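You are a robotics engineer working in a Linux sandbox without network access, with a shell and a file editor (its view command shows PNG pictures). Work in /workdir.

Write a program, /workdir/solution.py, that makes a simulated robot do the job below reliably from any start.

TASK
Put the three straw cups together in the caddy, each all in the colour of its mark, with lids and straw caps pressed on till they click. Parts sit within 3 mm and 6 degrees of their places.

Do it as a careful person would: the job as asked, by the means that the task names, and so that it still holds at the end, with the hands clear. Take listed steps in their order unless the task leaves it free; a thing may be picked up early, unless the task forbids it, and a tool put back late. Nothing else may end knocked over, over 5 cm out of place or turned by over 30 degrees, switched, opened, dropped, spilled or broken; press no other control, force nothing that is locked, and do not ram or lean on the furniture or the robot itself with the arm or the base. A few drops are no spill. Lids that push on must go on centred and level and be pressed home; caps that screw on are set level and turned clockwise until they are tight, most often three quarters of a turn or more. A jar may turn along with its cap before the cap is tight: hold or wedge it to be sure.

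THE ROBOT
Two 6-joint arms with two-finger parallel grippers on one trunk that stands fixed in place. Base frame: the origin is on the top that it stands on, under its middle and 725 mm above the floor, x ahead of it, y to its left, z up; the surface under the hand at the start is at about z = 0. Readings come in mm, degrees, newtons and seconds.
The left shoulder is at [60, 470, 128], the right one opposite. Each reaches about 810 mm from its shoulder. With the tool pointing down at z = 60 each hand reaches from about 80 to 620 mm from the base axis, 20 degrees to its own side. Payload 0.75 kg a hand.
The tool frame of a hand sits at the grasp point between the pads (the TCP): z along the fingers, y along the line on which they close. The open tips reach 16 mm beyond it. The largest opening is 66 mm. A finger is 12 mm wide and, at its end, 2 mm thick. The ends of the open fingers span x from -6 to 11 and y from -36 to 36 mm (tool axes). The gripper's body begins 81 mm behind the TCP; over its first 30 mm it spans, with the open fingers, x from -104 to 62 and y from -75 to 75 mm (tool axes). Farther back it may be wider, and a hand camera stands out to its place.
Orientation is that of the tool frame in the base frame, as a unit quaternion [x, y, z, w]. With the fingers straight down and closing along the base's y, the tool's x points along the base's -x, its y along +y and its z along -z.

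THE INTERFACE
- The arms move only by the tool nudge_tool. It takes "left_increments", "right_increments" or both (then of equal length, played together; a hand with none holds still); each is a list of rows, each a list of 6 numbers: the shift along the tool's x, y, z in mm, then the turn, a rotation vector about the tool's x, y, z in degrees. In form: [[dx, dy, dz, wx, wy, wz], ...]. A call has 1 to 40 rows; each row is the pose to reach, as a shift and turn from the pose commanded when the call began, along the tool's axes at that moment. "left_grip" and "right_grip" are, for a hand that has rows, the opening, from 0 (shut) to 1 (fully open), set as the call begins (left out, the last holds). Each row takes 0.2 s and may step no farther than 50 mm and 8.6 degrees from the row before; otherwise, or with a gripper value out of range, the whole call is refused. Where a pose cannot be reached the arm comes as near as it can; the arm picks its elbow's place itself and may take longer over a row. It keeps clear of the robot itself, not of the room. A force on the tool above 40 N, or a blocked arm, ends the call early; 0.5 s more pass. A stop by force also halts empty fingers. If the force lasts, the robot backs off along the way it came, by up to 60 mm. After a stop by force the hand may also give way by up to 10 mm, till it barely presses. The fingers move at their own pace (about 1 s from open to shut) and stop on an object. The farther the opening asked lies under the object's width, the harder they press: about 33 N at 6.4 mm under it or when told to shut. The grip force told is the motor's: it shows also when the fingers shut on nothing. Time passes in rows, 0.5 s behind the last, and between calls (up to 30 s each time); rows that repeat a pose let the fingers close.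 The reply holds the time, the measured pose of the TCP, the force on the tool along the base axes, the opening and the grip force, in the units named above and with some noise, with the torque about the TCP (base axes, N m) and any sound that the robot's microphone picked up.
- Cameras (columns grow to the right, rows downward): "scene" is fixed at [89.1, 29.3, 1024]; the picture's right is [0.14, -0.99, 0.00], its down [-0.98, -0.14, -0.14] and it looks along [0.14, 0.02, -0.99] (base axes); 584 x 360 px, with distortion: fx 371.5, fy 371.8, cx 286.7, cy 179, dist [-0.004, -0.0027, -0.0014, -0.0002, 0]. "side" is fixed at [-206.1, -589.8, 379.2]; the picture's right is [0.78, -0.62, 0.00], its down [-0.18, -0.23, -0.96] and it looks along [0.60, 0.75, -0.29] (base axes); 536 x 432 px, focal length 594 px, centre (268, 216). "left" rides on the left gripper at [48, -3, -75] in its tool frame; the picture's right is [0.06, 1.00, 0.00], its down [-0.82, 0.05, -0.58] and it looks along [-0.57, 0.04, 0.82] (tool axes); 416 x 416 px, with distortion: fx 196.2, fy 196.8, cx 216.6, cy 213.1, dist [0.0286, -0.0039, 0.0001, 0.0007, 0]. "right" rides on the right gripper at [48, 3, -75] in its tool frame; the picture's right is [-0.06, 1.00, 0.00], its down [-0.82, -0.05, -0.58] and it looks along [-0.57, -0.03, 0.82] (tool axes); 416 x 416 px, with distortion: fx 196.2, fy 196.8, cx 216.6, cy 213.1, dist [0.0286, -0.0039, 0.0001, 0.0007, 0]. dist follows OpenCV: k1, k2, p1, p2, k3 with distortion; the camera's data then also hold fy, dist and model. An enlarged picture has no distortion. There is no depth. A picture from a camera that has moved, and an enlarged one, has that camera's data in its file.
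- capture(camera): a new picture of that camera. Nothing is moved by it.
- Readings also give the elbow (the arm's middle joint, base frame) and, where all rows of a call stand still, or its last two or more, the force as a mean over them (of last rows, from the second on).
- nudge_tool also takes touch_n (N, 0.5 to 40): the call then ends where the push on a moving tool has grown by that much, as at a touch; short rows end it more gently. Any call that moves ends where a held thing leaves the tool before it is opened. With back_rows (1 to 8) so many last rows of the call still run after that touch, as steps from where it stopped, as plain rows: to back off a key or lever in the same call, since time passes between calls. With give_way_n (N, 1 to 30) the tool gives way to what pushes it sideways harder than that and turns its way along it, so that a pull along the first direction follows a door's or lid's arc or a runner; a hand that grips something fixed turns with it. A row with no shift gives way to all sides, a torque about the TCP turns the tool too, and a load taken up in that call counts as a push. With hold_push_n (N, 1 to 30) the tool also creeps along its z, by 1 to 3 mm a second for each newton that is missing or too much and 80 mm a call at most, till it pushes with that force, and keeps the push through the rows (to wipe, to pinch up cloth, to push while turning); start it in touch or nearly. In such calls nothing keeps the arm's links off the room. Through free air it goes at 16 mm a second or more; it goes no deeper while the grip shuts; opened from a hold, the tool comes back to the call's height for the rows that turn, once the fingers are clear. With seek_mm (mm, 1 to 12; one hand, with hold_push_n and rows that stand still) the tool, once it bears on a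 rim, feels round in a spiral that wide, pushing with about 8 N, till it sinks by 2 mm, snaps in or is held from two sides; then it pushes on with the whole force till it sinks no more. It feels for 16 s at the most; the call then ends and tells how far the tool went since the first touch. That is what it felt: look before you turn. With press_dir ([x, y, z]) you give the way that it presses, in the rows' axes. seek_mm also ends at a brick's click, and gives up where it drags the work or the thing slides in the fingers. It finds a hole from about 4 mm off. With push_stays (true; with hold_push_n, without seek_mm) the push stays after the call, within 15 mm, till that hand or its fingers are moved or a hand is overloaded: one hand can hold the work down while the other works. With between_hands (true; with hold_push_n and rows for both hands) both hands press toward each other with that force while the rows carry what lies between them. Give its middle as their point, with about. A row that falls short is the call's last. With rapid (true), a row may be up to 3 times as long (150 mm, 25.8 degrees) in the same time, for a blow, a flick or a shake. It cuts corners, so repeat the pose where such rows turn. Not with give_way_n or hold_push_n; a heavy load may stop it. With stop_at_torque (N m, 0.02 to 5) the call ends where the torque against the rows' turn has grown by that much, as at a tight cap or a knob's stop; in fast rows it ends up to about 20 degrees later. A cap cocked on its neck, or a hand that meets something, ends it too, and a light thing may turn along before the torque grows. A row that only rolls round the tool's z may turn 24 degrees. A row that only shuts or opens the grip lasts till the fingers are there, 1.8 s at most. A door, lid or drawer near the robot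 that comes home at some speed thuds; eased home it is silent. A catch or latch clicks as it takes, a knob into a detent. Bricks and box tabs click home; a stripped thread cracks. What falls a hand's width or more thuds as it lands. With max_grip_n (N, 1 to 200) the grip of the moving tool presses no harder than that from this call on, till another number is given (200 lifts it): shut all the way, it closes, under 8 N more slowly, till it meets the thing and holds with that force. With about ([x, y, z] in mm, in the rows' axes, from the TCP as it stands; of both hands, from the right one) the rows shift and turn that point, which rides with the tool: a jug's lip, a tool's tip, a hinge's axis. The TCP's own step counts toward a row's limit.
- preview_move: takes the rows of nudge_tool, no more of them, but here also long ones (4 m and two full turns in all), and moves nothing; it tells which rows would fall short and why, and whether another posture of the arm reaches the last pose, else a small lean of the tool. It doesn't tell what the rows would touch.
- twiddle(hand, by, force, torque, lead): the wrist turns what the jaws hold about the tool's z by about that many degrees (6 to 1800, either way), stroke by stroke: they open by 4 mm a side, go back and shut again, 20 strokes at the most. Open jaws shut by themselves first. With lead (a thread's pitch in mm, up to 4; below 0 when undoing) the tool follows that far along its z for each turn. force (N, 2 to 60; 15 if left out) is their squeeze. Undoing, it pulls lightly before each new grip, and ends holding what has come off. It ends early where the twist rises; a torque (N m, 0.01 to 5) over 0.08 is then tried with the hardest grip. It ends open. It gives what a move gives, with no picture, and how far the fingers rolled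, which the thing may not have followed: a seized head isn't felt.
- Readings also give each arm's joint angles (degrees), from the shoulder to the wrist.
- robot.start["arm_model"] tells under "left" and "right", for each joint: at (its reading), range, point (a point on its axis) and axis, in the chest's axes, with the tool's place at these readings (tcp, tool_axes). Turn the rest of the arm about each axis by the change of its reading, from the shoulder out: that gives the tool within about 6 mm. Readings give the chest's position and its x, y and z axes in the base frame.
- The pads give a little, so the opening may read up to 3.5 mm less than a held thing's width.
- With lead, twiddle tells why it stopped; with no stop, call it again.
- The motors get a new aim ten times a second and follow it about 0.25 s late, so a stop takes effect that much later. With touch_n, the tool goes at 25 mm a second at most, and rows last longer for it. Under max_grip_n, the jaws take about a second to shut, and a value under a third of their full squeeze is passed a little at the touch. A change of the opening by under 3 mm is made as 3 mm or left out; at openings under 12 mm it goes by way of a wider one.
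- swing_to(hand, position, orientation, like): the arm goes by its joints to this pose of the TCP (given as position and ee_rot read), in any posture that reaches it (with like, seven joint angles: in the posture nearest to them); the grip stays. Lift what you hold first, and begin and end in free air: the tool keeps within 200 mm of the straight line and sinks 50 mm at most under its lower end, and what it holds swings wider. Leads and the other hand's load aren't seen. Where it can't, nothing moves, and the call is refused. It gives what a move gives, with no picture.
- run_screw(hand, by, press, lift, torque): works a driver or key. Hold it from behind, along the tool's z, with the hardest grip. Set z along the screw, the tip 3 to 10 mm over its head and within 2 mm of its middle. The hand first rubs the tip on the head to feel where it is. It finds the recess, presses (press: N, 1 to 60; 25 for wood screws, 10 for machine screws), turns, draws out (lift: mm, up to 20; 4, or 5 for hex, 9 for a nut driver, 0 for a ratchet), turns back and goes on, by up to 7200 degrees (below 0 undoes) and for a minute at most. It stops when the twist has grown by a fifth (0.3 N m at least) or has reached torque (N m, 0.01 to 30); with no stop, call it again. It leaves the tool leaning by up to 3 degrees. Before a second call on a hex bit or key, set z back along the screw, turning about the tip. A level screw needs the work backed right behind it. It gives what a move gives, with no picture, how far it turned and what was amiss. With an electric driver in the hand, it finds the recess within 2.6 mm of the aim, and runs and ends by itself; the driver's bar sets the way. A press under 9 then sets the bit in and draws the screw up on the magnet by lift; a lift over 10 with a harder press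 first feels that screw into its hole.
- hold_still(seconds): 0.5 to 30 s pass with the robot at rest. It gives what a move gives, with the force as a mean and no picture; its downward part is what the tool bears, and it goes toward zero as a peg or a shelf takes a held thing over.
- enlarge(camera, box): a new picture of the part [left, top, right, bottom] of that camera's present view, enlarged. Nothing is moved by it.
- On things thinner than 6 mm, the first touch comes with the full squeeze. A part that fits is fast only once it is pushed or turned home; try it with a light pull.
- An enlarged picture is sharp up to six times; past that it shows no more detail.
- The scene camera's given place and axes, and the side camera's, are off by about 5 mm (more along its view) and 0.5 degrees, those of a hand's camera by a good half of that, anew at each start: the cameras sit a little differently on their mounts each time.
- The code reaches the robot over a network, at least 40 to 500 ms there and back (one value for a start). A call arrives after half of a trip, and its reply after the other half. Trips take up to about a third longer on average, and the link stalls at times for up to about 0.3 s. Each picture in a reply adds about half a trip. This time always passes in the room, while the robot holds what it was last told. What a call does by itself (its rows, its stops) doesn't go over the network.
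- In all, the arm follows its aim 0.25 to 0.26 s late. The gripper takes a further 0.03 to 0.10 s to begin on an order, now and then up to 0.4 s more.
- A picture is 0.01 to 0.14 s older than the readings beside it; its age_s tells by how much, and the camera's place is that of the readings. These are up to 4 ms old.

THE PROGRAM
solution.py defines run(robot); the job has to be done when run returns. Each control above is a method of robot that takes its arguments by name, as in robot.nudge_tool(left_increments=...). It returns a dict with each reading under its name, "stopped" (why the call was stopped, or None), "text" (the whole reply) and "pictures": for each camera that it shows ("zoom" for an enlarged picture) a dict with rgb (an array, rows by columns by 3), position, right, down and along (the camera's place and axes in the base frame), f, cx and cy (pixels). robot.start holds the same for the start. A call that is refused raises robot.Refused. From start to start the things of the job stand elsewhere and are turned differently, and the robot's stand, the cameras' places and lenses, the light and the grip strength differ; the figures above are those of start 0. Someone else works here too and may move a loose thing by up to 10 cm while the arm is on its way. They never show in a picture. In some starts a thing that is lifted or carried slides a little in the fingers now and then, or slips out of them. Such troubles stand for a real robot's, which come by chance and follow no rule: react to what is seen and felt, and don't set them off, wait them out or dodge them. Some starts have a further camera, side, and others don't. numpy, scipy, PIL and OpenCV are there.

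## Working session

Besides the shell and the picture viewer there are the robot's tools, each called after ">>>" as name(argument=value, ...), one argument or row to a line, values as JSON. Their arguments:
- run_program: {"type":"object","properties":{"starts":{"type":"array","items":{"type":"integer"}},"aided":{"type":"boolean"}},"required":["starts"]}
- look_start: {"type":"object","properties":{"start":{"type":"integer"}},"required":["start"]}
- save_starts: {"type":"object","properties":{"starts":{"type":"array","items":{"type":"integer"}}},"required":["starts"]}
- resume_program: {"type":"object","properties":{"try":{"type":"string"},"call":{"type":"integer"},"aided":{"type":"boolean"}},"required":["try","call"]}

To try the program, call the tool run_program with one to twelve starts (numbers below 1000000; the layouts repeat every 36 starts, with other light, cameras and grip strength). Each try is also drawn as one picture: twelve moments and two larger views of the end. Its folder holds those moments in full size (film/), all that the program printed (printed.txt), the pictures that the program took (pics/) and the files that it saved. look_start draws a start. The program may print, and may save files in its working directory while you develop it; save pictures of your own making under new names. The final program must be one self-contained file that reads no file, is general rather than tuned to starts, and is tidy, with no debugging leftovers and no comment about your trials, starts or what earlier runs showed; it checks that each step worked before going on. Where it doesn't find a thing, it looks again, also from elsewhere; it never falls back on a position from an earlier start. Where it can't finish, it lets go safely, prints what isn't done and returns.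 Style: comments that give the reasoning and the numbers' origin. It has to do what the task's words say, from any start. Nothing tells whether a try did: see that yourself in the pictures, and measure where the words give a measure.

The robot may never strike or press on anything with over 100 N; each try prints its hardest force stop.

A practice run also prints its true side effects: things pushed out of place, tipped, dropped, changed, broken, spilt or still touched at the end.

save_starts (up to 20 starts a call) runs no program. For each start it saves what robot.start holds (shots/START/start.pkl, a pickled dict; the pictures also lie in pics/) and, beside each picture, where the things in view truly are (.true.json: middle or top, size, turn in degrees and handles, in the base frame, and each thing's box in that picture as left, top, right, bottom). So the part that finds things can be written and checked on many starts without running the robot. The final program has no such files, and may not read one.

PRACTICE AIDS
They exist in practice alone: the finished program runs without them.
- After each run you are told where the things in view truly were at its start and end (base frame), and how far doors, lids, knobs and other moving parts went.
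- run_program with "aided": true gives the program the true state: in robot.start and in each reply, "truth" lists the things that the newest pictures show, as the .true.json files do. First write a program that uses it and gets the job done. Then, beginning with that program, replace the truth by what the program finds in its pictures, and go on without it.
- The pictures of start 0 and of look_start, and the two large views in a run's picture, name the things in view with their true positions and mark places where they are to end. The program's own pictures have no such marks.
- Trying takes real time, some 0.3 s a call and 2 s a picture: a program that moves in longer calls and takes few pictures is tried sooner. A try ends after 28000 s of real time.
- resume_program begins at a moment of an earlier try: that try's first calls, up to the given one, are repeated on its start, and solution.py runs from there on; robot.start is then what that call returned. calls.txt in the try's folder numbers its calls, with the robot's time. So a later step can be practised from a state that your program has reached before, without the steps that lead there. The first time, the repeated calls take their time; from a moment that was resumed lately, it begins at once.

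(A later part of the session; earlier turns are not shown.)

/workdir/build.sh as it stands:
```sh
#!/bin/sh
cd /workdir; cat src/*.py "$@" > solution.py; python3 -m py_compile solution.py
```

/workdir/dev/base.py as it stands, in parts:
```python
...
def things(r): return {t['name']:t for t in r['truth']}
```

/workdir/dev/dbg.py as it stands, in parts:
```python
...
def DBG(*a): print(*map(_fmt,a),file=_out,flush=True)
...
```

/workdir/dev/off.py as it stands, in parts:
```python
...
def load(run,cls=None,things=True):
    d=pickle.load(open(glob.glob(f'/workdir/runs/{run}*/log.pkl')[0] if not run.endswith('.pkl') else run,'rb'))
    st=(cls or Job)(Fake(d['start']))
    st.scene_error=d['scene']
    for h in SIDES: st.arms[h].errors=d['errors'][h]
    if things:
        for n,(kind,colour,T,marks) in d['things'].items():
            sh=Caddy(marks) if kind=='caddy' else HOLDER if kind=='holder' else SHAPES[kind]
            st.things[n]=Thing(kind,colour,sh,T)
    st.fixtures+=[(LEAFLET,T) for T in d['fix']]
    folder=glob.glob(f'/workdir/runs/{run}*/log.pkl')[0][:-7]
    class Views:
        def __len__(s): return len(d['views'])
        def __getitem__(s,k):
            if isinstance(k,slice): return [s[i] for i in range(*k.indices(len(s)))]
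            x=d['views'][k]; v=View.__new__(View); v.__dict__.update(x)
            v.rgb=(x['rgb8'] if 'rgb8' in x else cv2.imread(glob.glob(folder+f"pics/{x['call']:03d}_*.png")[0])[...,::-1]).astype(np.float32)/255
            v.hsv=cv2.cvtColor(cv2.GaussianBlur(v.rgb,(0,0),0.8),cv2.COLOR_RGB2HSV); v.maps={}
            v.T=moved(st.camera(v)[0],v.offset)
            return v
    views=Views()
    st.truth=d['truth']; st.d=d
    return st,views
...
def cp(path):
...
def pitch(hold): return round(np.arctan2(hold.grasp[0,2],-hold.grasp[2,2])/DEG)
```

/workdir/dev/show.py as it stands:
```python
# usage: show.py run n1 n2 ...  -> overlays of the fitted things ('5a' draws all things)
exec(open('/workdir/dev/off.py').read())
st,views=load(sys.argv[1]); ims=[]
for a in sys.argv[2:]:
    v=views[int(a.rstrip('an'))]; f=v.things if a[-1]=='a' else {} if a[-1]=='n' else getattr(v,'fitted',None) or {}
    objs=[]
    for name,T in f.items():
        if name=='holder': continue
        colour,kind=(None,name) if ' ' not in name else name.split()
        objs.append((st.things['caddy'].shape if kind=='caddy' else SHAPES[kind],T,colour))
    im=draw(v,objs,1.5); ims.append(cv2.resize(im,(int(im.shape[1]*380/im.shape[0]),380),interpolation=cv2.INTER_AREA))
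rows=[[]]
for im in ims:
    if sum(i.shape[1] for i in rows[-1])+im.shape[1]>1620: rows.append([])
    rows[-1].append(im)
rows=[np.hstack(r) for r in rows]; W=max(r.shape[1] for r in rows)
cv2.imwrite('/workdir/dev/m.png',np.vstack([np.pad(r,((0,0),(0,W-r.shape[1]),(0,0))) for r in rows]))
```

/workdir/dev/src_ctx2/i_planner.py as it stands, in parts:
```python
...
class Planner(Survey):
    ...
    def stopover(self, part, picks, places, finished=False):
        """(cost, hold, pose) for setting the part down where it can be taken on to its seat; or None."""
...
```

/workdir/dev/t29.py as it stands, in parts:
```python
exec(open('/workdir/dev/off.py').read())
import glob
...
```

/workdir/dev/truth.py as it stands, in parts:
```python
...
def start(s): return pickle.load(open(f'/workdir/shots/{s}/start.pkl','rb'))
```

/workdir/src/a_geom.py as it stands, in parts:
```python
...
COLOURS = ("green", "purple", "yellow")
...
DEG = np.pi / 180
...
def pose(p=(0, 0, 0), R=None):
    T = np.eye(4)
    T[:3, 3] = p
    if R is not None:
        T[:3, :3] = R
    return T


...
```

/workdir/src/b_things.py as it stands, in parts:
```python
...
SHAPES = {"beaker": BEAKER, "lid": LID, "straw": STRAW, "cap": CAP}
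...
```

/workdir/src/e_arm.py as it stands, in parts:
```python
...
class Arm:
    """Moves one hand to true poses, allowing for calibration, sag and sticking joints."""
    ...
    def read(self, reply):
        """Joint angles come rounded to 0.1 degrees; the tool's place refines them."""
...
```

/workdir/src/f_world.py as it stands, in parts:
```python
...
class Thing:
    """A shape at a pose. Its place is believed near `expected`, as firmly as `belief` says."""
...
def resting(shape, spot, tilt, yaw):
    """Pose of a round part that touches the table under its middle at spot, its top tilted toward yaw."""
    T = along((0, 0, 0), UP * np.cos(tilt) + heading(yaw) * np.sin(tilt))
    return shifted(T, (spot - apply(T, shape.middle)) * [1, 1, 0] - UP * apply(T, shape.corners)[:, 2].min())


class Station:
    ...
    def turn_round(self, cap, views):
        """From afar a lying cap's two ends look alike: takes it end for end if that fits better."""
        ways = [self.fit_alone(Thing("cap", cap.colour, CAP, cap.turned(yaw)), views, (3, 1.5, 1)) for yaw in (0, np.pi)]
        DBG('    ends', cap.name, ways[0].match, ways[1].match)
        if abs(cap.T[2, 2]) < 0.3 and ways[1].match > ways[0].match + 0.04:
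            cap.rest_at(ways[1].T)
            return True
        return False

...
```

```bash
cd /workdir && python3 - <<'EOF'
s=open('dev/off.py').read()
s=s.replace('''cv2.imread(glob.glob(folder+f"pics/{x['call']:03d}_*.png")[0])''','''cv2.imread(pics[k])''')
s=s.replace('''    class Views:''','''    pics=sorted((f for f in glob.glob(folder+'pics/*.png') if '/000_' not in f),key=lambda f:int(f.split('/')[-1].split('_')[0]))
    class Views:''')
open('dev/off.py','w').write(s)
open('dev/inject.py','w').write('''
# practice only: opens the fingers in mid-flight
_send=Arm.send
_rng=None; _todo=None
def _send2(self,aims,**options):
    global _rng,_todo
    if _rng is None:
        _rng=np.random.default_rng(int(abs(self.station.robot.start['left_position'][0])*10))
        _todo={f'{c} {k}' for c in COLOURS for k in SHAPES if _rng.random()<SHARE[k]}
        DBG('inject',sorted(_todo))
    if self.held and self.held.name in _todo and any(f.name=='journey' for f in traceback.extract_stack()) and len(aims)>6:
        _todo.discard(self.held.name); k=int(_rng.integers(1,len(aims)-3))
        _send(self,aims[:k],**options)
        DBG('!! INJECT',self.held.name,(self.pose@self.in_hand)[:3,3])
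        _send(self,aims[k:k+3],**{self.side+'_grip':1.0})
        return 'dropped for practice'
    return _send(self,aims,**options)
Arm.send=_send2
SHARE={'beaker':0.45,'lid':0.5,'straw':0.35,'cap':0.35}
''')
EOF
./build.sh dev/dbg.py dev/inject.py; python3 - <<'EOF'
exec(open('/workdir/dev/off.py').read())
st,views=load('015_start8')
v=views[60]
pics=sorted((f for f in glob.glob('/workdir/runs/015_start8/pics/*.png') if '/000_' not in f),key=lambda f:int(f.split('/')[-1].split('_')[0]))
print(np.abs(cv2.imread(pics[60])[...,::-1]-v.rgb*255).max())
# offline checks of the new planning and direction test
st,views=load('015_start13')
c=st.things['yellow cap']; c.T=views[165].fitted['yellow cap']; st.things.pop('yellow cap'); st.things['yellow cap']=c
print(st.turn_round(c,[views[165]]))
c.T=views[165].fitted['yellow cap']
for n,T in views[24].things.items(): st.things.setdefault(n,Thing(*n.split()[::-1],SHAPES[n.split()[1]],T) if ' ' in n else None).T=T
vs=views[1:23]
for col in COLOURS: print(st.turn_round(st.things[col+' cap'],vs))
fs=sorted(glob.glob('/workdir/runs/015_start8/cp_*.pkl'),key=lambda f:int(f.split('cp_')[1][:-4]))
st=cp(fs[0])
for name,tilt in (('purple lid',180),('purple lid',154),('yellow beaker',180),('yellow beaker',87.9),('yellow cap',180),('yellow cap',0)):
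    old=st.things[name]; t0=time.time()
    p=st.things[name]=Thing(old.kind,old.colour,old.shape,resting(old.shape,old.middle,tilt*DEG,1.0))
    try:
        plan=st.plan(p); print(name,tilt,round(plan.cost,2),plan.hold.arm.side,pitch(plan.hold),plan.stopover is not None and (plan.stopover[:3,3],np.arccos(plan.stopover[2,2])/DEG),round(time.time()-t0))
    except Trouble as e: print(name,tilt,e,round(time.time()-t0))
    st.things[name]=old
EOF
```

```text
0.0
    ends yellow cap 0.57 0.9125510033058084
True
    ends green cap 0.9545454545454546 0.8706184284897839
False
    ends purple cap 0.8191964285714286 0.734375
False
    ends yellow cap 0.6089743589743589 0.6445551590971005
False
purple lid 180 1.97 left 138 (array([157.23,   7.23,  27.46]), np.float64(77.0)) 13
purple lid 154 1.9 left 130 (array([156.98,   6.98,  25.61]), np.float64(70.00000000000001)) 7
yellow beaker 180 1.0 left 130 (array([151.02, 121.02,  26.17]), np.float64(88.00000000000001)) 2
yellow beaker 87.9 3.22 left 60 False 3
yellow cap 180 1.7 left -130 (array([129.95,  90.  ,  11.01]), np.float64(100.0)) 15
yellow cap 0 1.85 right 0 False 1
```

```bash
cd /workdir && sed -i 's/ways\[1\].match > ways\[0\].match + 0.04/ways[1].match > ways[0].match/' src/f_world.py && ./build.sh dev/dbg.py dev/inject.py && rm -rf runs/00[3-9]* runs/01[0-2]*
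```

```text
(no output)
```

>>> run_program(
  starts=[1,7,13,4,10,11],
)

```text
start 1: the program ran to its end; ended at 1497 s after 992 calls; force stops 1, the hardest at 40 N; side effects: none; picture: runs/016_start1/film.png
truly, at the start (base frame, mm): cup caddy middle [356.0, -89.0, 16.0], turned -90.0 degrees; green beaker middle [406.0, 126.0, 44.0], turned 67.0 degrees; green straw middle [255.0, -272.0, 75.0], turned -11.0 degrees; purple beaker middle [248.0, -23.0, 44.0], turned 111.0 degrees; purple straw middle [157.0, -252.0, 75.0], turned -11.0 degrees; yellow beaker middle [218.0, 191.0, 44.0], turned -8.0 degrees; yellow straw middle [206.0, -262.0, 75.0], turned -11.0 degrees; green beaker lid middle [92.0, -51.0, 11.0], turned 78.0 degrees; green straw cap middle [249.0, -357.0, 9.0], turned -134.0 degrees; purple beaker lid middle [182.0, 107.0, 11.0], turned -6.0 degrees; purple straw cap middle [313.0, -291.0, 9.0], turned 88.0 degrees; yellow beaker lid middle [247.0, -151.0, 11.0], turned -96.0 degrees; yellow straw cap middle [72.0, -149.0, 9.0], turned 56.0 degrees; straw holder middle [206.0, -262.0, 16.0], turned -11.0 degrees; syrup tub middle [370.0, -495.0, 22.0], turned -90.0 degrees; sugared toast stick middle [305.0, -495.0, 18.0], turned -95.0 degrees
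truly, at the end (base frame, mm): cup caddy middle [356.0, -89.0, 16.0], turned -90.0 degrees; green beaker middle [363.0, -6.0, 54.0], turned -143.0 degrees; green straw middle [363.0, -7.0, 84.0], turned -133.0 degrees; purple beaker middle [362.0, -89.0, 54.0], turned -38.0 degrees; purple straw middle [158.0, -251.0, 75.0], turned -11.0 degrees; yellow beaker middle [362.0, -170.0, 54.0], turned -53.0 degrees; yellow straw middle [361.0, -171.0, 84.0], turned -119.0 degrees; green beaker lid middle [363.0, -6.0, 102.0], turned -45.0 degrees; green straw cap middle [290.0, -64.0, 8.0], turned -157.0 degrees; purple beaker lid middle [243.0, 131.0, 11.0], turned -24.0 degrees; purple straw cap middle [313.0, -291.0, 9.0], turned 88.0 degrees; yellow beaker lid middle [362.0, -170.0, 102.0], turned 143.0 degrees; yellow straw cap middle [362.0, -170.0, 154.0], turned -171.0 degrees; sugared toast stick middle [305.0, -495.0, 18.0], turned -95.0 degrees; golden toast stick middle [245.0, -495.0, 18.0], turned -86.0 degrees; syrup tub middle [370.0, -495.0, 22.0], turned -90.0 degrees
Trouble: the left arm was stopped: dropped for practice
Trouble: the right arm was stopped: dropped for practice
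Trouble: the left arm was stopped: dropped for practice
Trouble: the right arm was stopped: dropped for practice
Trouble: the right arm was stopped: dropped for practice
Trouble: the right arm was stopped: dropped for practice
Trouble: the purple lid is not between the fingers
Trouble: the purple lid is not between the fingers
Trouble: the purple lid is not between the fingers
Trouble: the yellow lid was tipped over and has to be found again
Trouble: the yellow lid was not seen in the hand
Trouble: the yellow lid was not seen in the hand
Trouble: the green lid was tipped over and has to be found again
Trouble: the purple lid is not between the fingers
Trouble: the green lid was tipped over and has to be found again
Trouble: the purple lid is not between the fingers
Trouble: the purple lid is not between the fingers
Trouble: the purple lid is not between the fingers
Trouble: the right arm was stopped: dropped for practice
Trouble: the right arm was stopped: stopped in row 4 (right hand): the force on the tool passed its limit at 40 N (the readings are from after the stop); the commanded pose is now the measured one
Trouble: no grasp takes the yellow straw to its place
Trouble: no grasp takes the yellow straw to its place
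Trouble: the yellow cap lies the other way round
Trouble: the right arm was stopped: dropped for practice
Trouble: the green cap is not where it was
Trouble: the green cap is not where it was
Trouble: the green cap is not where it was
Trouble: the green cap is not where it was
Trouble: the green cap is not where it was
Trouble: the green cap is not where it was
Trouble: the green cap is not where it was
Not done: purple lid, purple straw, green cap, purple cap.

start 7: the program ran to its end; ended at 374 s after 343 calls; force stops 0; side effects: none; picture: runs/016_start7/film.png
truly, at the start (base frame, mm): cup caddy middle [354.0, 0.0, 16.0], turned -90.0 degrees; green beaker middle [164.0, 301.0, 44.0], turned 125.0 degrees; green straw middle [356.0, -228.0, 75.0], turned -9.0 degrees; purple beaker middle [451.0, 94.0, 44.0], turned 80.0 degrees; purple straw middle [257.0, -212.0, 75.0], turned -9.0 degrees; yellow beaker middle [328.0, 308.0, 44.0], turned -79.0 degrees; yellow straw middle [306.0, -220.0, 75.0], turned -9.0 degrees; green beaker lid middle [158.0, -13.0, 11.0], turned -43.0 degrees; green straw cap middle [569.0, -278.0, 9.0], turned 110.0 degrees; purple beaker lid middle [268.0, 204.0, 11.0], turned 78.0 degrees; purple straw cap middle [270.0, -9.0, 9.0], turned -35.0 degrees; yellow beaker lid middle [153.0, 202.0, 11.0], turned 147.0 degrees; yellow straw cap middle [455.0, -2.0, 9.0], turned 142.0 degrees; straw holder middle [306.0, -220.0, 16.0], turned -9.0 degrees; sugared toast stick middle [305.0, -395.0, 18.0], turned -95.0 degrees; syrup tub middle [370.0, -395.0, 22.0], turned -90.0 degrees
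truly, at the end (base frame, mm): cup caddy middle [354.0, 0.0, 16.0], turned -90.0 degrees; green beaker middle [164.0, 301.0, 44.0], turned 125.0 degrees; green straw middle [356.0, -228.0, 75.0], turned -9.0 degrees; purple beaker middle [451.0, 94.0, 44.0], turned 80.0 degrees; purple straw middle [257.0, -212.0, 75.0], turned -9.0 degrees; yellow beaker middle [328.0, 308.0, 44.0], turned -79.0 degrees; yellow straw middle [306.0, -220.0, 75.0], turned -9.0 degrees; green beaker lid middle [158.0, -13.0, 11.0], turned -43.0 degrees; green straw cap middle [177.0, 91.0, 8.0], turned 51.0 degrees; purple beaker lid middle [268.0, 204.0, 11.0], turned 78.0 degrees; purple straw cap middle [270.0, -9.0, 9.0], turned -35.0 degrees; yellow beaker lid middle [153.0, 202.0, 11.0], turned 147.0 degrees; yellow straw cap middle [-41.0, -44.0, 10.0], turned 159.0 degrees; red pizza box inner wall middle [320.0, -519.0, 2.0], turned to 0.0 degrees (shut 90.0, open 0.0); red pizza box wall top middle [320.0, -547.0, 2.0], turned to -0.0 degrees (shut 90.0, open 0.0); red pizza box front wall middle [320.0, -576.0, 2.0], turned to -0.0 degrees (shut 90.0, open 0.0)
truly, parts that move: red pizza box inner wall turns from 90 (shut) to 0 (open) degrees: 0 at the start, 0 to 0 on the way, 0 at the end; red pizza box wall top turns from 90 (shut) to 0 (open) degrees: -0 at the start, -0 to -0 on the way, -0 at the end; red pizza box front wall turns from 90 (shut) to 0 (open) degrees: -0 at the start, -0 to -0 on the way, -0 at the end; red pizza box right front ear turns from 90 (shut) to 0 (open) degrees: -0 at the start, -0 to -0 on the way, -0 at the end; red pizza box right side turns from 90 (shut) to 0 (open) degrees: -0 at the start, -0 to -0 on the way, -0 at the end
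Trouble: the right arm was stopped: dropped for practice
Trouble: not where it was: yellow cap
Trouble: not where it was: yellow cap
Trouble: not where it was: yellow cap
Trouble: not where it was: yellow cap
Trouble: not where it was: yellow cap
Trouble: not where it was: yellow cap
Trouble: not where it was: yellow cap
Trouble: not where it was: yellow cap
Trouble: not where it was: yellow cap
Trouble: not where it was: yellow cap
Trouble: not where it was: yellow cap
Trouble: not where it was: yellow cap
Trouble: not where it was: yellow cap
Trouble: not where it was: yellow cap
Trouble: not where it was: yellow cap
Trouble: not where it was: yellow cap
Trouble: not where it was: yellow cap
Trouble: not where it was: yellow cap
Trouble: not where it was: yellow cap
Trouble: not where it was: yellow cap
Trouble: not where it was: yellow cap
Trouble: not where it was: yellow cap
Trouble: not where it was: yellow cap
Trouble: not where it was: yellow cap
Not done: green beaker, purple beaker, yellow beaker, green lid, purple lid, yellow lid, green straw, purple straw, yellow straw, green cap, purple cap, yellow cap.

start 13: the program ran to its end; ended at 1063 s after 664 calls; force stops 0; side effects: none; picture: runs/016_start13/film.png
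truly, at the start (base frame, mm): cup caddy middle [304.0, -86.0, 16.0], turned -89.0 degrees; green beaker middle [300.0, 187.0, 44.0], turned 177.0 degrees; green straw middle [328.0, -340.0, 75.0], turned -16.0 degrees; purple beaker middle [428.0, 136.0, 44.0], turned 45.0 degrees; purple straw middle [232.0, -313.0, 75.0], turned -16.0 degrees; yellow beaker middle [195.0, 146.0, 44.0], turned -130.0 degrees; yellow straw middle [280.0, -326.0, 75.0], turned -16.0 degrees; green beaker lid middle [74.0, -151.0, 11.0], turned 20.0 degrees; green straw cap middle [403.0, -318.0, 9.0], turned 101.0 degrees; purple beaker lid middle [167.0, -50.0, 11.0], turned 167.0 degrees; purple straw cap middle [458.0, -353.0, 9.0], turned -16.0 degrees; yellow beaker lid middle [441.0, -33.0, 11.0], turned -175.0 degrees; yellow straw cap middle [422.0, -214.0, 9.0], turned -99.0 degrees; straw holder middle [280.0, -326.0, 16.0], turned -16.0 degrees; syrup tub middle [370.0, -495.0, 22.0], turned -90.0 degrees; sugared toast stick middle [305.0, -495.0, 18.0], turned -95.0 degrees
truly, at the end (base frame, mm): cup caddy middle [304.0, -86.0, 16.0], turned -89.0 degrees; green beaker middle [308.0, -5.0, 54.0], turned 178.0 degrees; green straw middle [308.0, -4.0, 84.0], turned -77.0 degrees; purple beaker middle [311.0, -87.0, 54.0], turned -74.0 degrees; purple straw middle [387.0, -131.0, 25.0], turned 137.0 degrees; yellow beaker middle [313.0, -168.0, 54.0], turned 158.0 degrees; yellow straw middle [365.0, -211.0, 6.0], turned 113.0 degrees; green beaker lid middle [308.0, -5.0, 102.0], turned 20.0 degrees; green straw cap middle [308.0, -5.0, 154.0], turned -158.0 degrees; purple beaker lid middle [311.0, -87.0, 102.0], turned -119.0 degrees; purple straw cap middle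 [458.0, -353.0, 9.0], turned -16.0 degrees; yellow beaker lid middle [313.0, -168.0, 102.0], turned 137.0 degrees; yellow straw cap middle [450.0, -211.0, 8.0], turned 37.0 degrees; sugared toast stick middle [305.0, -495.0, 18.0], turned -95.0 degrees; golden toast stick middle [245.0, -495.0, 18.0], turned -86.0 degrees; syrup tub middle [370.0, -495.0, 22.0], turned -90.0 degrees
Trouble: the left arm was stopped: dropped for practice
Trouble: the right arm was stopped: dropped for practice
Trouble: the right arm was stopped: dropped for practice
Trouble: the purple straw is not where it was
Trouble: the purple straw is not where it was
Trouble: the purple straw is not where it was
Trouble: no grasp takes the yellow straw to its place
Trouble: the purple straw is not where it was
Trouble: no grasp takes the yellow straw to its place
Trouble: the yellow straw is not where it was
Trouble: the yellow straw is not where it was
Trouble: the yellow straw is not where it was
Trouble: the purple straw is not where it was
Trouble: the yellow straw is not where it was
Trouble: the purple straw is not where it was
Trouble: the yellow straw is not where it was
Trouble: the purple straw is not where it was
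Not done: purple straw, yellow straw, purple cap, yellow cap.

start 4: the program ran to its end; ended at 1311 s after 610 calls; force stops 0; side effects: none; picture: runs/016_start4/film.png
truly, at the start (base frame, mm): cup caddy middle [389.0, 95.0, 16.0], turned -115.0 degrees; green beaker middle [231.0, 85.0, 44.0], turned 122.0 degrees; green straw middle [363.0, -188.0, 75.0], turned -2.0 degrees; purple beaker middle [355.0, 302.0, 44.0], turned 118.0 degrees; purple straw middle [263.0, -185.0, 75.0], turned -2.0 degrees; yellow beaker middle [100.0, 334.0, 44.0], turned 49.0 degrees; yellow straw middle [313.0, -186.0, 75.0], turned -2.0 degrees; green beaker lid middle [249.0, 301.0, 11.0], turned 82.0 degrees; green straw cap middle [107.0, 122.0, 9.0], turned -15.0 degrees; purple beaker lid middle [150.0, 219.0, 11.0], turned -133.0 degrees; purple straw cap middle [421.0, -208.0, 9.0], turned 100.0 degrees; yellow beaker lid middle [181.0, -143.0, 11.0], turned 101.0 degrees; yellow straw cap middle [117.0, 31.0, 9.0], turned -4.0 degrees; straw holder middle [313.0, -186.0, 16.0], turned -2.0 degrees; sugared toast stick middle [305.0, -295.0, 18.0], turned -95.0 degrees; golden toast stick middle [245.0, -295.0, 18.0], turned -86.0 degrees
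truly, at the end (base frame, mm): cup caddy middle [389.0, 95.0, 16.0], turned -115.0 degrees; green beaker middle [461.0, 4.0, 28.0], turned -57.0 degrees; green straw middle [363.0, -188.0, 75.0], turned -2.0 degrees; purple beaker middle [394.0, 91.0, 54.0], turned 118.0 degrees; purple straw middle [394.0, 91.0, 84.0], turned -65.0 degrees; yellow beaker middle [359.0, 17.0, 54.0], turned -159.0 degrees; yellow straw middle [359.0, 17.0, 84.0], turned -4.0 degrees; green beaker lid middle [249.0, 301.0, 11.0], turned 82.0 degrees; green straw cap middle [107.0, 122.0, 9.0], turned -15.0 degrees; purple beaker lid middle [394.0, 91.0, 102.0], turned -98.0 degrees; purple straw cap middle [394.0, 91.0, 154.0], turned 40.0 degrees; yellow beaker lid middle [359.0, 17.0, 102.0], turned -104.0 degrees; yellow straw cap middle [359.0, 17.0, 154.0], turned 177.0 degrees; red pizza box front wall middle [320.0, -476.0, 2.0], turned to -0.0 degrees (shut 90.0, open 0.0); red pizza box middle [320.0, -583.0, 2.0], turned -180.0 degrees; red pizza box wall top middle [320.0, -447.0, 2.0], turned to -0.0 degrees (shut 90.0, open 0.0)
truly, parts that move: red pizza box front wall turns from 90 (shut) to 0 (open) degrees: -0 at the start, -0 to -0 on the way, -0 at the end; red pizza box wall top turns from 90 (shut) to 0 (open) degrees: -0 at the start, -0 to -0 on the way, -0 at the end
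Trouble: the left arm was stopped: dropped for practice
Trouble: the left arm was stopped: dropped for practice
Trouble: no grasp takes the green beaker to its place
Trouble: no grasp takes the green beaker to its place
Trouble: no grasp takes the green beaker to its place
Trouble: no grasp takes the green beaker to its place
Trouble: no grasp takes the green beaker to its place
Trouble: no grasp takes the green beaker to its place
Trouble: no grasp takes the green beaker to its place
Trouble: the yellow lid was tipped over and has to be found again
Trouble: the yellow lid was tipped over and has to be found again
Trouble: the left arm was stopped: dropped for practice
Trouble: the right arm was stopped: dropped for practice
Not done: green beaker, green lid, green straw, green cap.

start 10: the program ran to its end; ended at 1083 s after 550 calls; force stops 0; side effects: none; picture: runs/016_start10/film.png
truly, at the start (base frame, mm): cup caddy middle [386.0, 78.0, 16.0], turned -77.0 degrees; green beaker middle [244.0, 311.0, 44.0], turned 57.0 degrees; green straw middle [399.0, -108.0, 75.0], turned 12.0 degrees; purple beaker middle [451.0, 327.0, 44.0], turned -67.0 degrees; purple straw middle [301.0, -130.0, 75.0], turned 12.0 degrees; yellow beaker middle [360.0, 259.0, 44.0], turned -179.0 degrees; yellow straw middle [350.0, -119.0, 75.0], turned 12.0 degrees; green beaker lid middle [200.0, 31.0, 11.0], turned -102.0 degrees; green straw cap middle [129.0, -93.0, 9.0], turned -100.0 degrees; purple beaker lid middle [47.0, 176.0, 11.0], turned 96.0 degrees; purple straw cap middle [272.0, -37.0, 9.0], turned -120.0 degrees; yellow beaker lid middle [184.0, 128.0, 11.0], turned 54.0 degrees; yellow straw cap middle [265.0, 165.0, 9.0],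 turned -85.0 degrees; straw holder middle [350.0, -119.0, 16.0], turned 12.0 degrees; sugared toast stick middle [305.0, -295.0, 18.0], turned -95.0 degrees; golden toast stick middle [245.0, -295.0, 18.0], turned -86.0 degrees
truly, at the end (base frame, mm): cup caddy middle [386.0, 78.0, 16.0], turned -77.0 degrees; green beaker middle [374.0, 158.0, 54.0], turned -48.0 degrees; green straw middle [374.0, 159.0, 84.0], turned 45.0 degrees; purple beaker middle [392.0, 79.0, 54.0], turned -80.0 degrees; purple straw middle [392.0, 79.0, 84.0], turned 27.0 degrees; yellow beaker middle [410.0, 0.0, 54.0], turned 110.0 degrees; yellow straw middle [410.0, 0.0, 84.0], turned 27.0 degrees; green beaker lid middle [374.0, 158.0, 102.0], turned -96.0 degrees; green straw cap middle [374.0, 159.0, 154.0], turned -55.0 degrees; purple beaker lid middle [392.0, 79.0, 102.0], turned 108.0 degrees; purple straw cap middle [392.0, 79.0, 154.0], turned -169.0 degrees; yellow beaker lid middle [410.0, 0.0, 102.0], turned -6.0 degrees; yellow straw cap middle [410.0, 0.0, 154.0], turned 154.0 degrees; red pizza box front wall middle [320.0, -476.0, 2.0], turned to -0.0 degrees (shut 90.0, open 0.0); red pizza box middle [320.0, -583.0, 2.0], turned -180.0 degrees; red pizza box right front ear middle [218.0, -476.0, 2.0], turned to -0.0 degrees (shut 90.0, open 0.0)
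truly, parts that move: red pizza box front wall turns from 90 (shut) to 0 (open) degrees: -0 at the start, -0 to -0 on the way, -0 at the end; red pizza box right front ear turns from 90 (shut) to 0 (open) degrees: -0 at the start, -0 to -0 on the way, -0 at the end; red pizza box wall top turns from 90 (shut) to 0 (open) degrees: -0 at the start, -0 to -0 on the way, -0 at the end
Trouble: the green beaker is not where it was
Trouble: the left arm was stopped: dropped for practice
Trouble: the left arm was stopped: dropped for practice
Trouble: the yellow cap lies the other way round
All three cups are together in the caddy.

start 11: the program ran to its end; ended at 970 s after 561 calls; force stops 0; side effects: none; picture: runs/016_start11/film.png
truly, at the start (base frame, mm): cup caddy middle [354.0, 100.0, 16.0], turned -90.0 degrees; green beaker middle [459.0, 42.0, 44.0], turned -2.0 degrees; green straw middle [451.0, -142.0, 75.0], turned -5.0 degrees; purple beaker middle [515.0, 319.0, 44.0], turned 74.0 degrees; purple straw middle [351.0, -134.0, 75.0], turned -5.0 degrees; yellow beaker middle [326.0, 388.0, 44.0], turned -172.0 degrees; yellow straw middle [401.0, -138.0, 75.0], turned -5.0 degrees; green beaker lid middle [240.0, 279.0, 11.0], turned -4.0 degrees; green straw cap middle [396.0, -71.0, 9.0], turned -142.0 degrees; purple beaker lid middle [201.0, -46.0, 11.0], turned 126.0 degrees; purple straw cap middle [257.0, 95.0, 9.0], turned -153.0 degrees; yellow beaker lid middle [145.0, 260.0, 11.0], turned 57.0 degrees; yellow straw cap middle [218.0, 163.0, 9.0], turned 163.0 degrees; straw holder middle [401.0, -138.0, 16.0], turned -5.0 degrees; syrup tub middle [370.0, -295.0, 22.0], turned -90.0 degrees; sugared toast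 stick middle [305.0, -295.0, 18.0], turned -95.0 degrees
truly, at the end (base frame, mm): cup caddy middle [354.0, 100.0, 16.0], turned -90.0 degrees; green beaker middle [360.0, 183.0, 54.0], turned -50.0 degrees; green straw middle [475.0, -42.0, 6.0], turned 149.0 degrees; purple beaker middle [360.0, 100.0, 54.0], turned 73.0 degrees; purple straw middle [359.0, 100.0, 84.0], turned 97.0 degrees; yellow beaker middle [360.0, 17.0, 54.0], turned 104.0 degrees; yellow straw middle [360.0, 17.0, 84.0], turned -1.0 degrees; green beaker lid middle [360.0, 183.0, 102.0], turned -123.0 degrees; green straw cap middle [398.0, -76.0, 8.0], turned -52.0 degrees; purple beaker lid middle [360.0, 100.0, 102.0], turned 179.0 degrees; purple straw cap middle [360.0, 99.0, 154.0], turned -179.0 degrees; yellow beaker lid middle [360.0, 17.0, 102.0], turned 56.0 degrees; yellow straw cap middle [360.0, 17.0, 154.0], turned -179.0 degrees; red pizza box front wall middle [320.0, -476.0, 2.0], turned to -0.0 degrees (shut 90.0, open 0.0); red pizza box middle [320.0, -583.0, 2.0], turned -180.0 degrees; red pizza box wall top middle [320.0, -447.0, 2.0], turned to -0.0 degrees (shut 90.0, open 0.0)
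truly, parts that move: red pizza box front wall turns from 90 (shut) to 0 (open) degrees: -0 at the start, -0 to -0 on the way, -0 at the end; red pizza box wall top turns from 90 (shut) to 0 (open) degrees: -0 at the start, -0 to -0 on the way, -0 at the end; red pizza box right front ear turns from 90 (shut) to 0 (open) degrees: -0 at the start, -0 to -0 on the way, -0 at the end
Trouble: the green beaker is not where it was
Trouble: the left arm was stopped: dropped for practice
Trouble: the left arm was stopped: dropped for practice
Trouble: the left arm was stopped: dropped for practice
Trouble: the right arm was stopped: dropped for practice
Trouble: the left arm was stopped: dropped for practice
Trouble: no grasp takes the green straw to its place
Trouble: no grasp takes the green straw to its place
Trouble: no grasp takes the green straw to its place
Trouble: no grasp takes the green straw to its place
Trouble: no grasp takes the green straw to its place
Trouble: no grasp takes the green straw to its place
Trouble: no grasp takes the green straw to its place
Not done: green straw, green cap.
```

```bash
cd /workdir; cat > dev/brief.sh <<'EOF'
#!/bin/sh
# brief.sh RUN : the log without controller lines and without routine stock sights
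awk '/views \[/{v=$0; sub(/ *views /,"",v); next} /^ *try/{ if ($4>bs) {bs=$4; bl=$0; bv=v}; v=""; next} /inspected/{print bv, bl; bs=0; bl=""} /sight|in hand|seated/{ if (v!="" || $4<0.5) print v, $0; v=""; next} !/step |settle|lower|^view |press|own doubt|glance|watch|offset|lean|== stock/{print}' /workdir/runs/$1*/dbg.txt | tr -s ' ' | cut -c1-${2:-150}
EOF
grep -h "^==" runs/016_start1/dbg.txt | tail -1; sh dev/brief.sh 016_start1 | grep -E "INJECT|TROUBLE|try|inspected|bring|gripped|>>" | head -90
```

```text
== stock call 992 t 1493.6 cpu 219 wall 1718 MB 413
 bring green beaker left 1.00 15 False
 gripped 57.70
!! INJECT green beaker [367.17 4.27 53.01]
!! TROUBLE the left arm was stopped: dropped for practice
[40, 41, 42] try 10820 0.91 231.86 15.83 [-0.73 -0.55 0.41] [346.98 -14.57 56.78]
 inspected green beaker [368.21 -16.09 15. ] ([346.98 -14.57 56.78] [-0.73 -0.55 0.41])
 bring purple beaker right 1.03 15 False
 gripped 57.40
!! INJECT purple beaker [266.41 40.99 219.02]
 >> 96 195.00 nudge_tool ['heard: thud']
!! TROUBLE the right arm was stopped: dropped for practice
[56, 57, 58] try 11492 0.95 239.58 -0.02 [0.91 0.41 0.03] [252.44 121.08 27.43]
 inspected purple beaker [246.36 113.78 15. ] ([252.44 121.08 27.53] [0.91 0.41 0.03])
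 bring yellow beaker left 1.69 45 False
 gripped 57.00
!! INJECT yellow beaker [ 362.73 -170.03 65.74]
!! TROUBLE the left arm was stopped: dropped for practice
 bring green beaker right 1.28 15 False
 gripped 57.40
 bring purple beaker left 3.58 45 False
 gripped 57.70
 bring yellow lid right 1.00 15 False
 gripped 17.40
!! INJECT yellow lid [ 262.86 -138.41 147.69]
 >> 215 385.00 nudge_tool ['heard: thud']
!! TROUBLE the right arm was stopped: dropped for practice
[109, 110, 111] try 3178 0.90 148.45 -0.89 [-0.02 0.02 -1. ] [ 260.26 -154.66 9.84]
 inspected yellow lid [ 259.14 -154.02 15. ] ([ 260.26 -154.66 10.5 ] [ 0. 0. -1.])
 bring purple lid right 1.02 15 False
 gripped 17.70
!! INJECT purple lid [246.04 66.35 99.79]
 >> 247 436.60 nudge_tool ['heard: thud']
!! TROUBLE the right arm was stopped: dropped for practice
 bring green lid right 1.21 15 False
 gripped 17.40
!! INJECT green lid [352.29 1.72 121.31]
!! TROUBLE the right arm was stopped: dropped for practice
[140, 141, 142] try 358 0.40 37.59 95.72 [-0.02 0.04 1. ] [347.81 10.12 107.32]
 inspected green lid [280.94 90.86 15. ] ([358.22 1.68 101.72] [-0.27 0.28 -0.92])
 bring purple lid right 1.00 15 False
 gripped 0.00
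!! TROUBLE the purple lid is not between the fingers
 bring purple lid right 1.00 15 False
 gripped 0.00
!! TROUBLE the purple lid is not between the fingers
 bring purple lid right 1.00 15 False
 gripped 0.00
!! TROUBLE the purple lid is not between the fingers
 bring yellow lid left 2.06 138 [187.23 7.23 27.46]
 gripped 59.20
!! TROUBLE the yellow lid was tipped over and has to be found again
[193, 194, 195] try 2459 0.87 150.58 0.89 [-0.01 0.01 1. ] [203.5 33.17 11.62]
 inspected yellow lid [201.3 32.84 15. ] ([203.5 33.17 10.5 ] [0. 0. 1.])
 bring yellow lid right 1.00 15 False
 gripped 17.40
!! TROUBLE the yellow lid was not seen in the hand
 bring yellow lid right 0.65 15 False
!! TROUBLE the yellow lid was not seen in the hand
 bring yellow lid right 0.65 14 False
 >> 467 757.40 nudge_tool ['heard: snap']
 bring green lid left 4.76 130 [186.98 6.98 25.61]
 gripped 58.60
!! TROUBLE the green lid was tipped over and has to be found again
[253, 254, 255] try 3242 0.88 157.88 -1.72 [ 0.01 0. -1. ] [210.53 31.09 8.87]
 inspected green lid [209.8 31.41 15. ] ([210.53 31.09 10.5 ] [ 0. 0. -1.])
 bring purple lid right 1.00 15 False
 gripped 0.00
!! TROUBLE the purple lid is not between the fingers
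 bring green lid left 1.96 138 [187.23 7.23 27.46]
 gripped 58.90
!! TROUBLE the green lid was tipped over and has to be found again
[282, 283, 284] try 2566 0.86 155.00 0.49 [-0. -0.01 1. ] [190.49 18.55 11.16]
 inspected green lid [188.23 19.8 15. ] ([190.49 18.55 10.5 ] [0. 0. 1.])
 bring green lid left 1.00 15 False
 gripped 18.00
 >> 594 969.90 nudge_tool ['heard: snap']
 bring purple lid right 1.00 15 False
 gripped 0.00
!! TROUBLE the purple lid is not between the fingers
 bring purple lid right 1.00 15 False
 gripped 0.00
!! TROUBLE the purple lid is not between the fingers
 bring purple lid right 1.00 15 False
 gripped 0.00
!! TROUBLE the purple lid is not between the fingers
 bring green straw right 1.08 65 False
 gripped 6.80
 bring yellow straw right 1.07 65 False
 gripped 6.80
!! INJECT yellow straw [ 205.16 -408.22 85.61]
```

```bash
cd /workdir && sh dev/brief.sh 016_start1 | grep -B3 -A1 "yellow lid was not seen" | cut -c1-160; sh dev/brief.sh 016_start1 | awk '/INJECT yellow straw/{f=1} f' | grep -vE "^==|sight .* (0\.[6-9]|1\.0)[0-9] " | head -60
```

```text
 gripped 17.40
[199] in hand yellow lid True 0.85 24 1.00 [-1.08 -0.38 0.26 -0.39 0.29 -0.03] None
[200, 201, 202] in hand yellow lid True 0.50 26 0.29 [ 0.44 -0.11 -0.77 0.09 -0.72 -0.01] (0.78 76 [-0.58 -0.39 -0.18])
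!! TROUBLE the yellow lid was not seen in the hand
 sight purple lid 0.00 1.00 [0. 0. 0.]
 bring yellow lid right 0.65 15 False
[212, 213, 214] in hand yellow lid True 0.58 30 0.50 [ 0.31 -0.24 -0.72 -0.2 -0.91 0. ] (0.78 70 [ 0.41 -0.42 0.01])
[215, 216, 217] in hand yellow lid True 0.45 19 0.36 [ 0.19 -0.17 0.22 -0.25 0.52 0.01] (0.76 60 [ 0.23 -0.23 0. ])
!! TROUBLE the yellow lid was not seen in the hand
 sight purple lid 0.00 1.00 [0. 0. 0.]
!! INJECT yellow straw [ 205.16 -408.22 85.61]
!! TROUBLE the right arm was stopped: dropped for practice
[363, 364, 365] try 765 0.95 190.97 -0.86 [-0.17 0.98 0.02] [ 159.37 -372.87 5.22]
 inspected yellow straw [ 156.42 -369.33 15. ] ([ 159.37 -372.87 6.97] [-0.17 0.98 0. ])
 bring yellow straw right 3.18 -90 False
 >> 745 1193.10 nudge_tool ['stopped in row 4 (right hand): the force on the tool passed its limit at 40 N (the readings are from after the stop); the
!! TROUBLE the right arm was stopped: stopped in row 4 (right hand): the force on the tool passed its limit at 40 N (the readings are from after the s
!! TROUBLE no grasp takes the yellow straw to its place
!! TROUBLE no grasp takes the yellow straw to its place
 bring yellow straw right 3.13 -90 False
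 gripped 6.80
[399] in hand yellow straw True 0.78 32 None [ 1.08 0.34 -5.25 2.57 0.6 0.39] None
[400, 401, 402] in hand yellow straw True 0.92 138 1.00 [-1.01 1.21 1.15 2.58 1.27 0.12] (0.94 60 [-0.15 -0.27 0.03])
[403, 404, 405] in hand yellow straw True 0.93 124 1.00 [ 0.37 -0.57 0.54 -0.06 -0.09 0.01] (0.90 54 [ 0.17 -0.42 -0.06])
[406, 407, 408] seated 0.92 0.93 (0.49 -0.50 0.02) None
 bring yellow cap right 1.00 80 False
 ends yellow cap 0.57 0.91
!! TROUBLE the yellow cap lies the other way round
 bring green cap right 1.97 90 False
 ends green cap 0.92 0.68
 gripped 16.10
[423] in hand green cap True 0.88 44 1.00 [-0.03 -0.39 -0.06 1.43 -1.37 0.04] None
!! INJECT green cap [358.78 -15.46 251.4 ]
 >> 832 1316.30 nudge_tool ['heard: thud']
!! TROUBLE the right arm was stopped: dropped for practice
 bring green cap left 1.00 80 False
[434] sight green cap 0.31 None [38.79 -3.76 0.03]
!! TROUBLE the green cap is not where it was
 bring yellow cap right 1.03 80 False
 ends yellow cap 0.92 0.51
 gripped 16.10
[447] in hand yellow cap True 0.93 50 1.00 [ 0.43 -0.37 -0.76 -1.44 0.84 -0.39] None
[448, 449, 450] in hand yellow cap True 0.85 124 1.00 [ 0.3 -0.06 -0.87 -0.26 -1.22 0.03] (0.87 56 [ 0.47 -1.1 -0.05])
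[451, 452, 453] in hand yellow cap True 0.86 109 1.00 [-0.01 -0.05 -0.22 0.26 -0.11 -0.02] (0.85 48 [0.65 0.32 0.02])
[454, 455, 456] in hand yellow cap True 0.86 104 1.00 [ 0.09 -0.15 -0.06 -0.3 -0.19 -0.01] (0.87 36 [0.36 2.05 0.03])
 entered 0.67 6.32 1.61
 >> 884 1379.70 nudge_tool ['heard: snap']
[457, 458, 459] in hand yellow cap True 0.91 85 1.00 [-1.37 0.11 2.62 0.6 -1.06 0.01] (0.76 66 [-0.76 0.57 -0.47])
[460, 461, 462] seated 0.96 0.86 (0.04 -0.12 0.01) [-0.18 0.48 0. ]
 bring green cap left 1.00 80 False
[464] sight green cap 0.30 0.08 [-8.35 -1.31 0.45]
!! TROUBLE the green cap is not where it was
 bring green cap left 1.00 80 False
[475] sight green cap 0.29 0.50 [29.03 -3.29 2.73]
!! TROUBLE the green cap is not where it was
 bring green cap left 1.00 80 False
!! TROUBLE the green cap is not where it was
 bring green cap left 1.00 80 False
[497] sight green cap 0.32 0.50 [29.8 -3.88 -0.74]
!! TROUBLE the green cap is not where it was
 bring green cap left 1.00 80 False
[508] sight green cap 0.39 0.50 [34.64 -3.81 3.71]
 ends green cap 0.29 0.31
[509] sight green cap 0.18 None [-7.82 2.44 0.11]
!! TROUBLE the green cap is not where it was
 sight green cap 0.00 0.00 [0. 0. 0.]
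 bring green cap left 1.00 80 False
[520] sight green cap 0.24 0.17 [-22.74 -1.22 -0.71]
!! TROUBLE the green cap is not where it was
end 992 1493.60 219.47 1717.86
```

```bash
cd /workdir && grep -A14 "bring yellow straw right 3.18" runs/016_start1/dbg.txt | tr -s ' ' | cut -c1-140; grep -E "^ *(745|74[0-4]) " runs/016_start1/calls.txt; python3 dev/show.py 016_start1 200 201 202 363a 365a 434 464; ls runs/016_start1/film
```

```text
 bring yellow straw right 3.18 -90 False
 glance (purple straw False 0.55 70 0.70)
 views [367]
 sight yellow straw 0.88 1.00 [ 0.61 0.3 -2.12]
 step [-0. 1.52 0.52 0.13 -2.45 -0.2 ] [ 0.03 0.09 0.14 -0.2 0.03 0.2 ]
 views [368]
 sight yellow straw 0.90 1.00 [-0.1 0.17 -0.62]
 settle [ 0.21 1.68 -0.84] [0.41 0.01 0.08]
 step [ 0. 0.26 0. 0.29 -0.61 -0.27] [-0.35 -0.26 0.03 0.06 0.49 -0.33]
 settle [-0.07 1.57 -0.75] [ 0.2 -0.15 0.08]
 step [ 0.3 0.25 0. 0. -0.5 0.2 ] [-0.25 -0.26 0.02 -0.13 0.42 0.22]
 settle [-0.31 1.49 -0.74] [ 0.18 -0.02 0.36]
 step [ 0.28 0.25 0. 0.11 -0.44 -0.15] [-0.42 -0.25 0. 0.07 0.44 -0.07]
 settle [-0.29 1.46 -0.74] [ 0.1 -0.12 0.4 ]
 step [ 0.39 0.25 0. -0. -0.44 0. ] [-0.32 -0.24 -0. -0.1 0.45 0.05]
740 1185.8 s enlarge
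741 1187.3 s nudge_tool
742 1188.7 s nudge_tool
743 1190.3 s nudge_tool
744 1191.7 s nudge_tool
745 1193.1 s nudge_tool
00_0s.png
01_64s.png
02_176s.png
03_267s.png
04_450s.png
05_674s.png
06_879s.png
07_1007s.png
08_1215s.png
09_1347s.png
10_1458s.png
11_1497s.pngTraceback (most recent call last):
  File "/workdir/dev/show.py", line 5, in <module>
    v=views[int(a.rstrip('an'))]; f=v.things if a[-1]=='a' else {} if a[-1]=='n' else getattr(v,'fitted',None) or {}
      ~~~~~^^^^^^^^^^^^^^^^^^^^^
  File "<string>", line 24, in __getitem__
IndexError: list index out of range
```

View /workdir/dev/m.png

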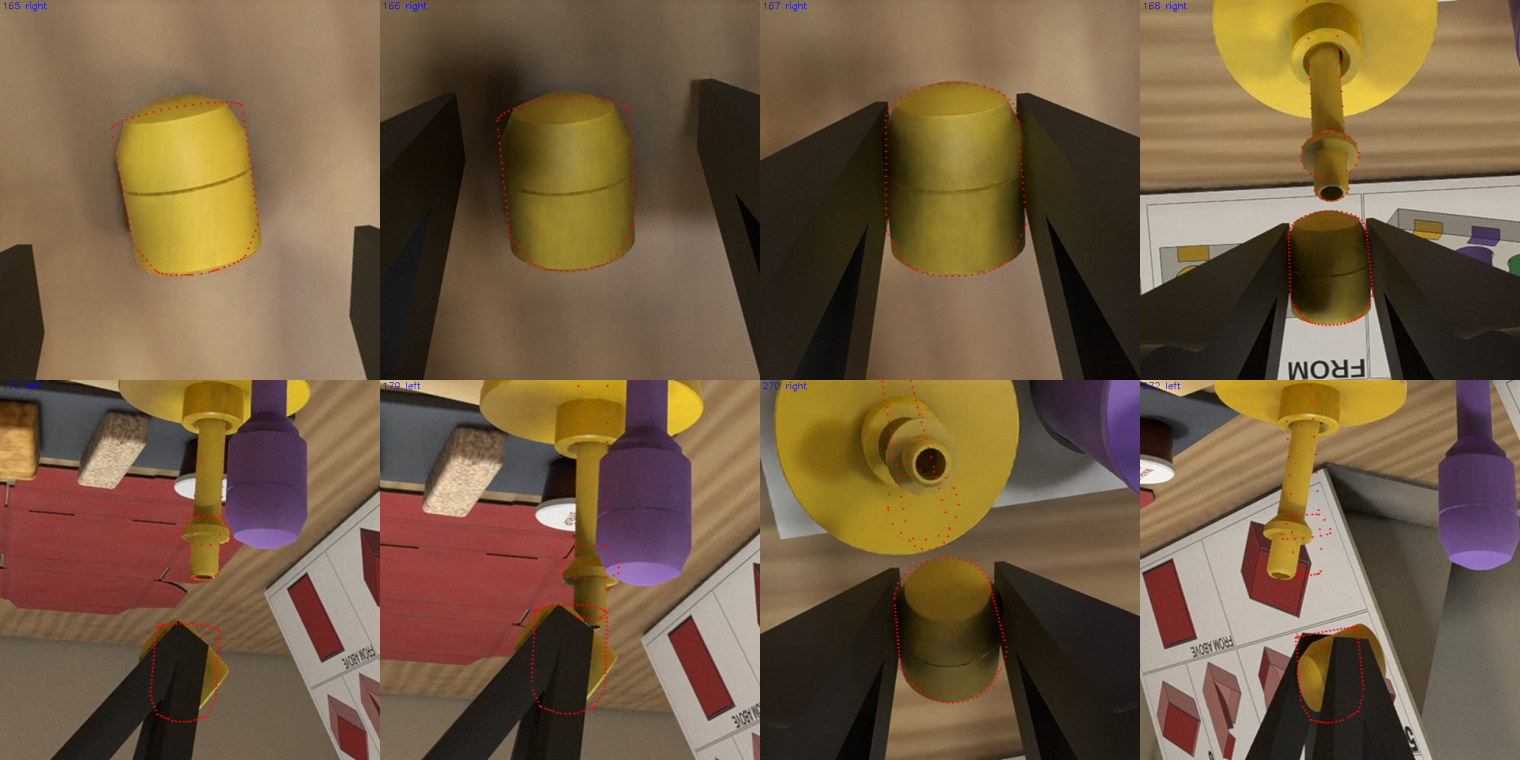

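```bash
cd /workdir && ls runs/016_start1/pics/*.png | wc -l;  ls runs/016_start1/pics/*.png | tail -1; python3 dev/show.py 016_start1 200 201 202 217 363a 365a 368
```

```text
543
runs/016_start1/pics/997_zoom.pngTraceback (most recent call last):
  File "/workdir/dev/show.py", line 5, in <module>
    v=views[int(a.rstrip('an'))]; f=v.things if a[-1]=='a' else {} if a[-1]=='n' else getattr(v,'fitted',None) or {}
      ~~~~~^^^^^^^^^^^^^^^^^^^^^
  File "<string>", line 24, in __getitem__
IndexError: list index out of range
```

View /workdir/dev/m.png

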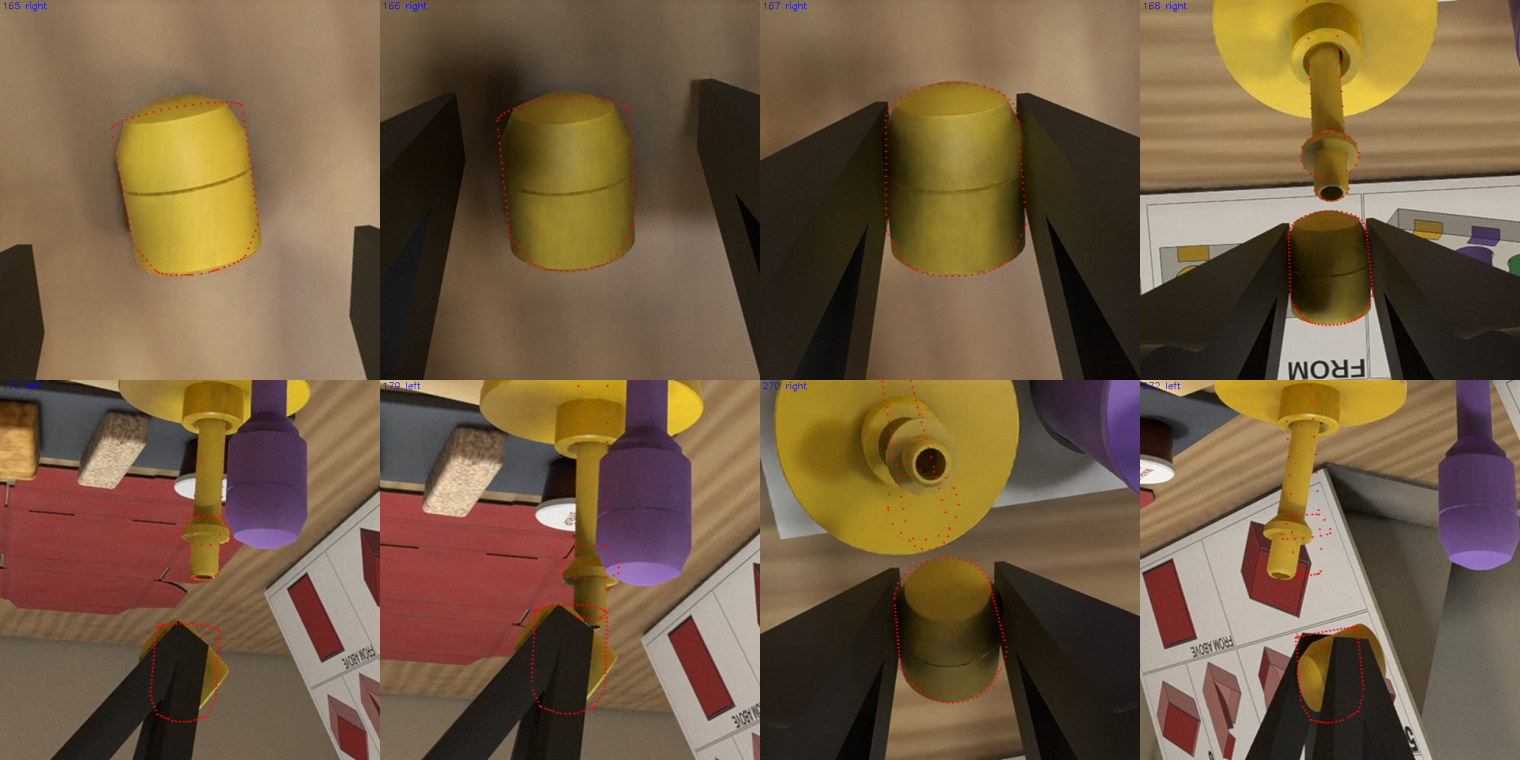

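```bash
cd /workdir && sed -i "s#runs/{run}\*/log.pkl#runs/{run}/log.pkl#g" dev/off.py && sed -i 's#runs/$1\*/dbg.txt#runs/$1/dbg.txt#' dev/brief.sh && python3 dev/show.py 016_start1 200 201 202 217 363a 368 434 464
```

```text
(no output)
```

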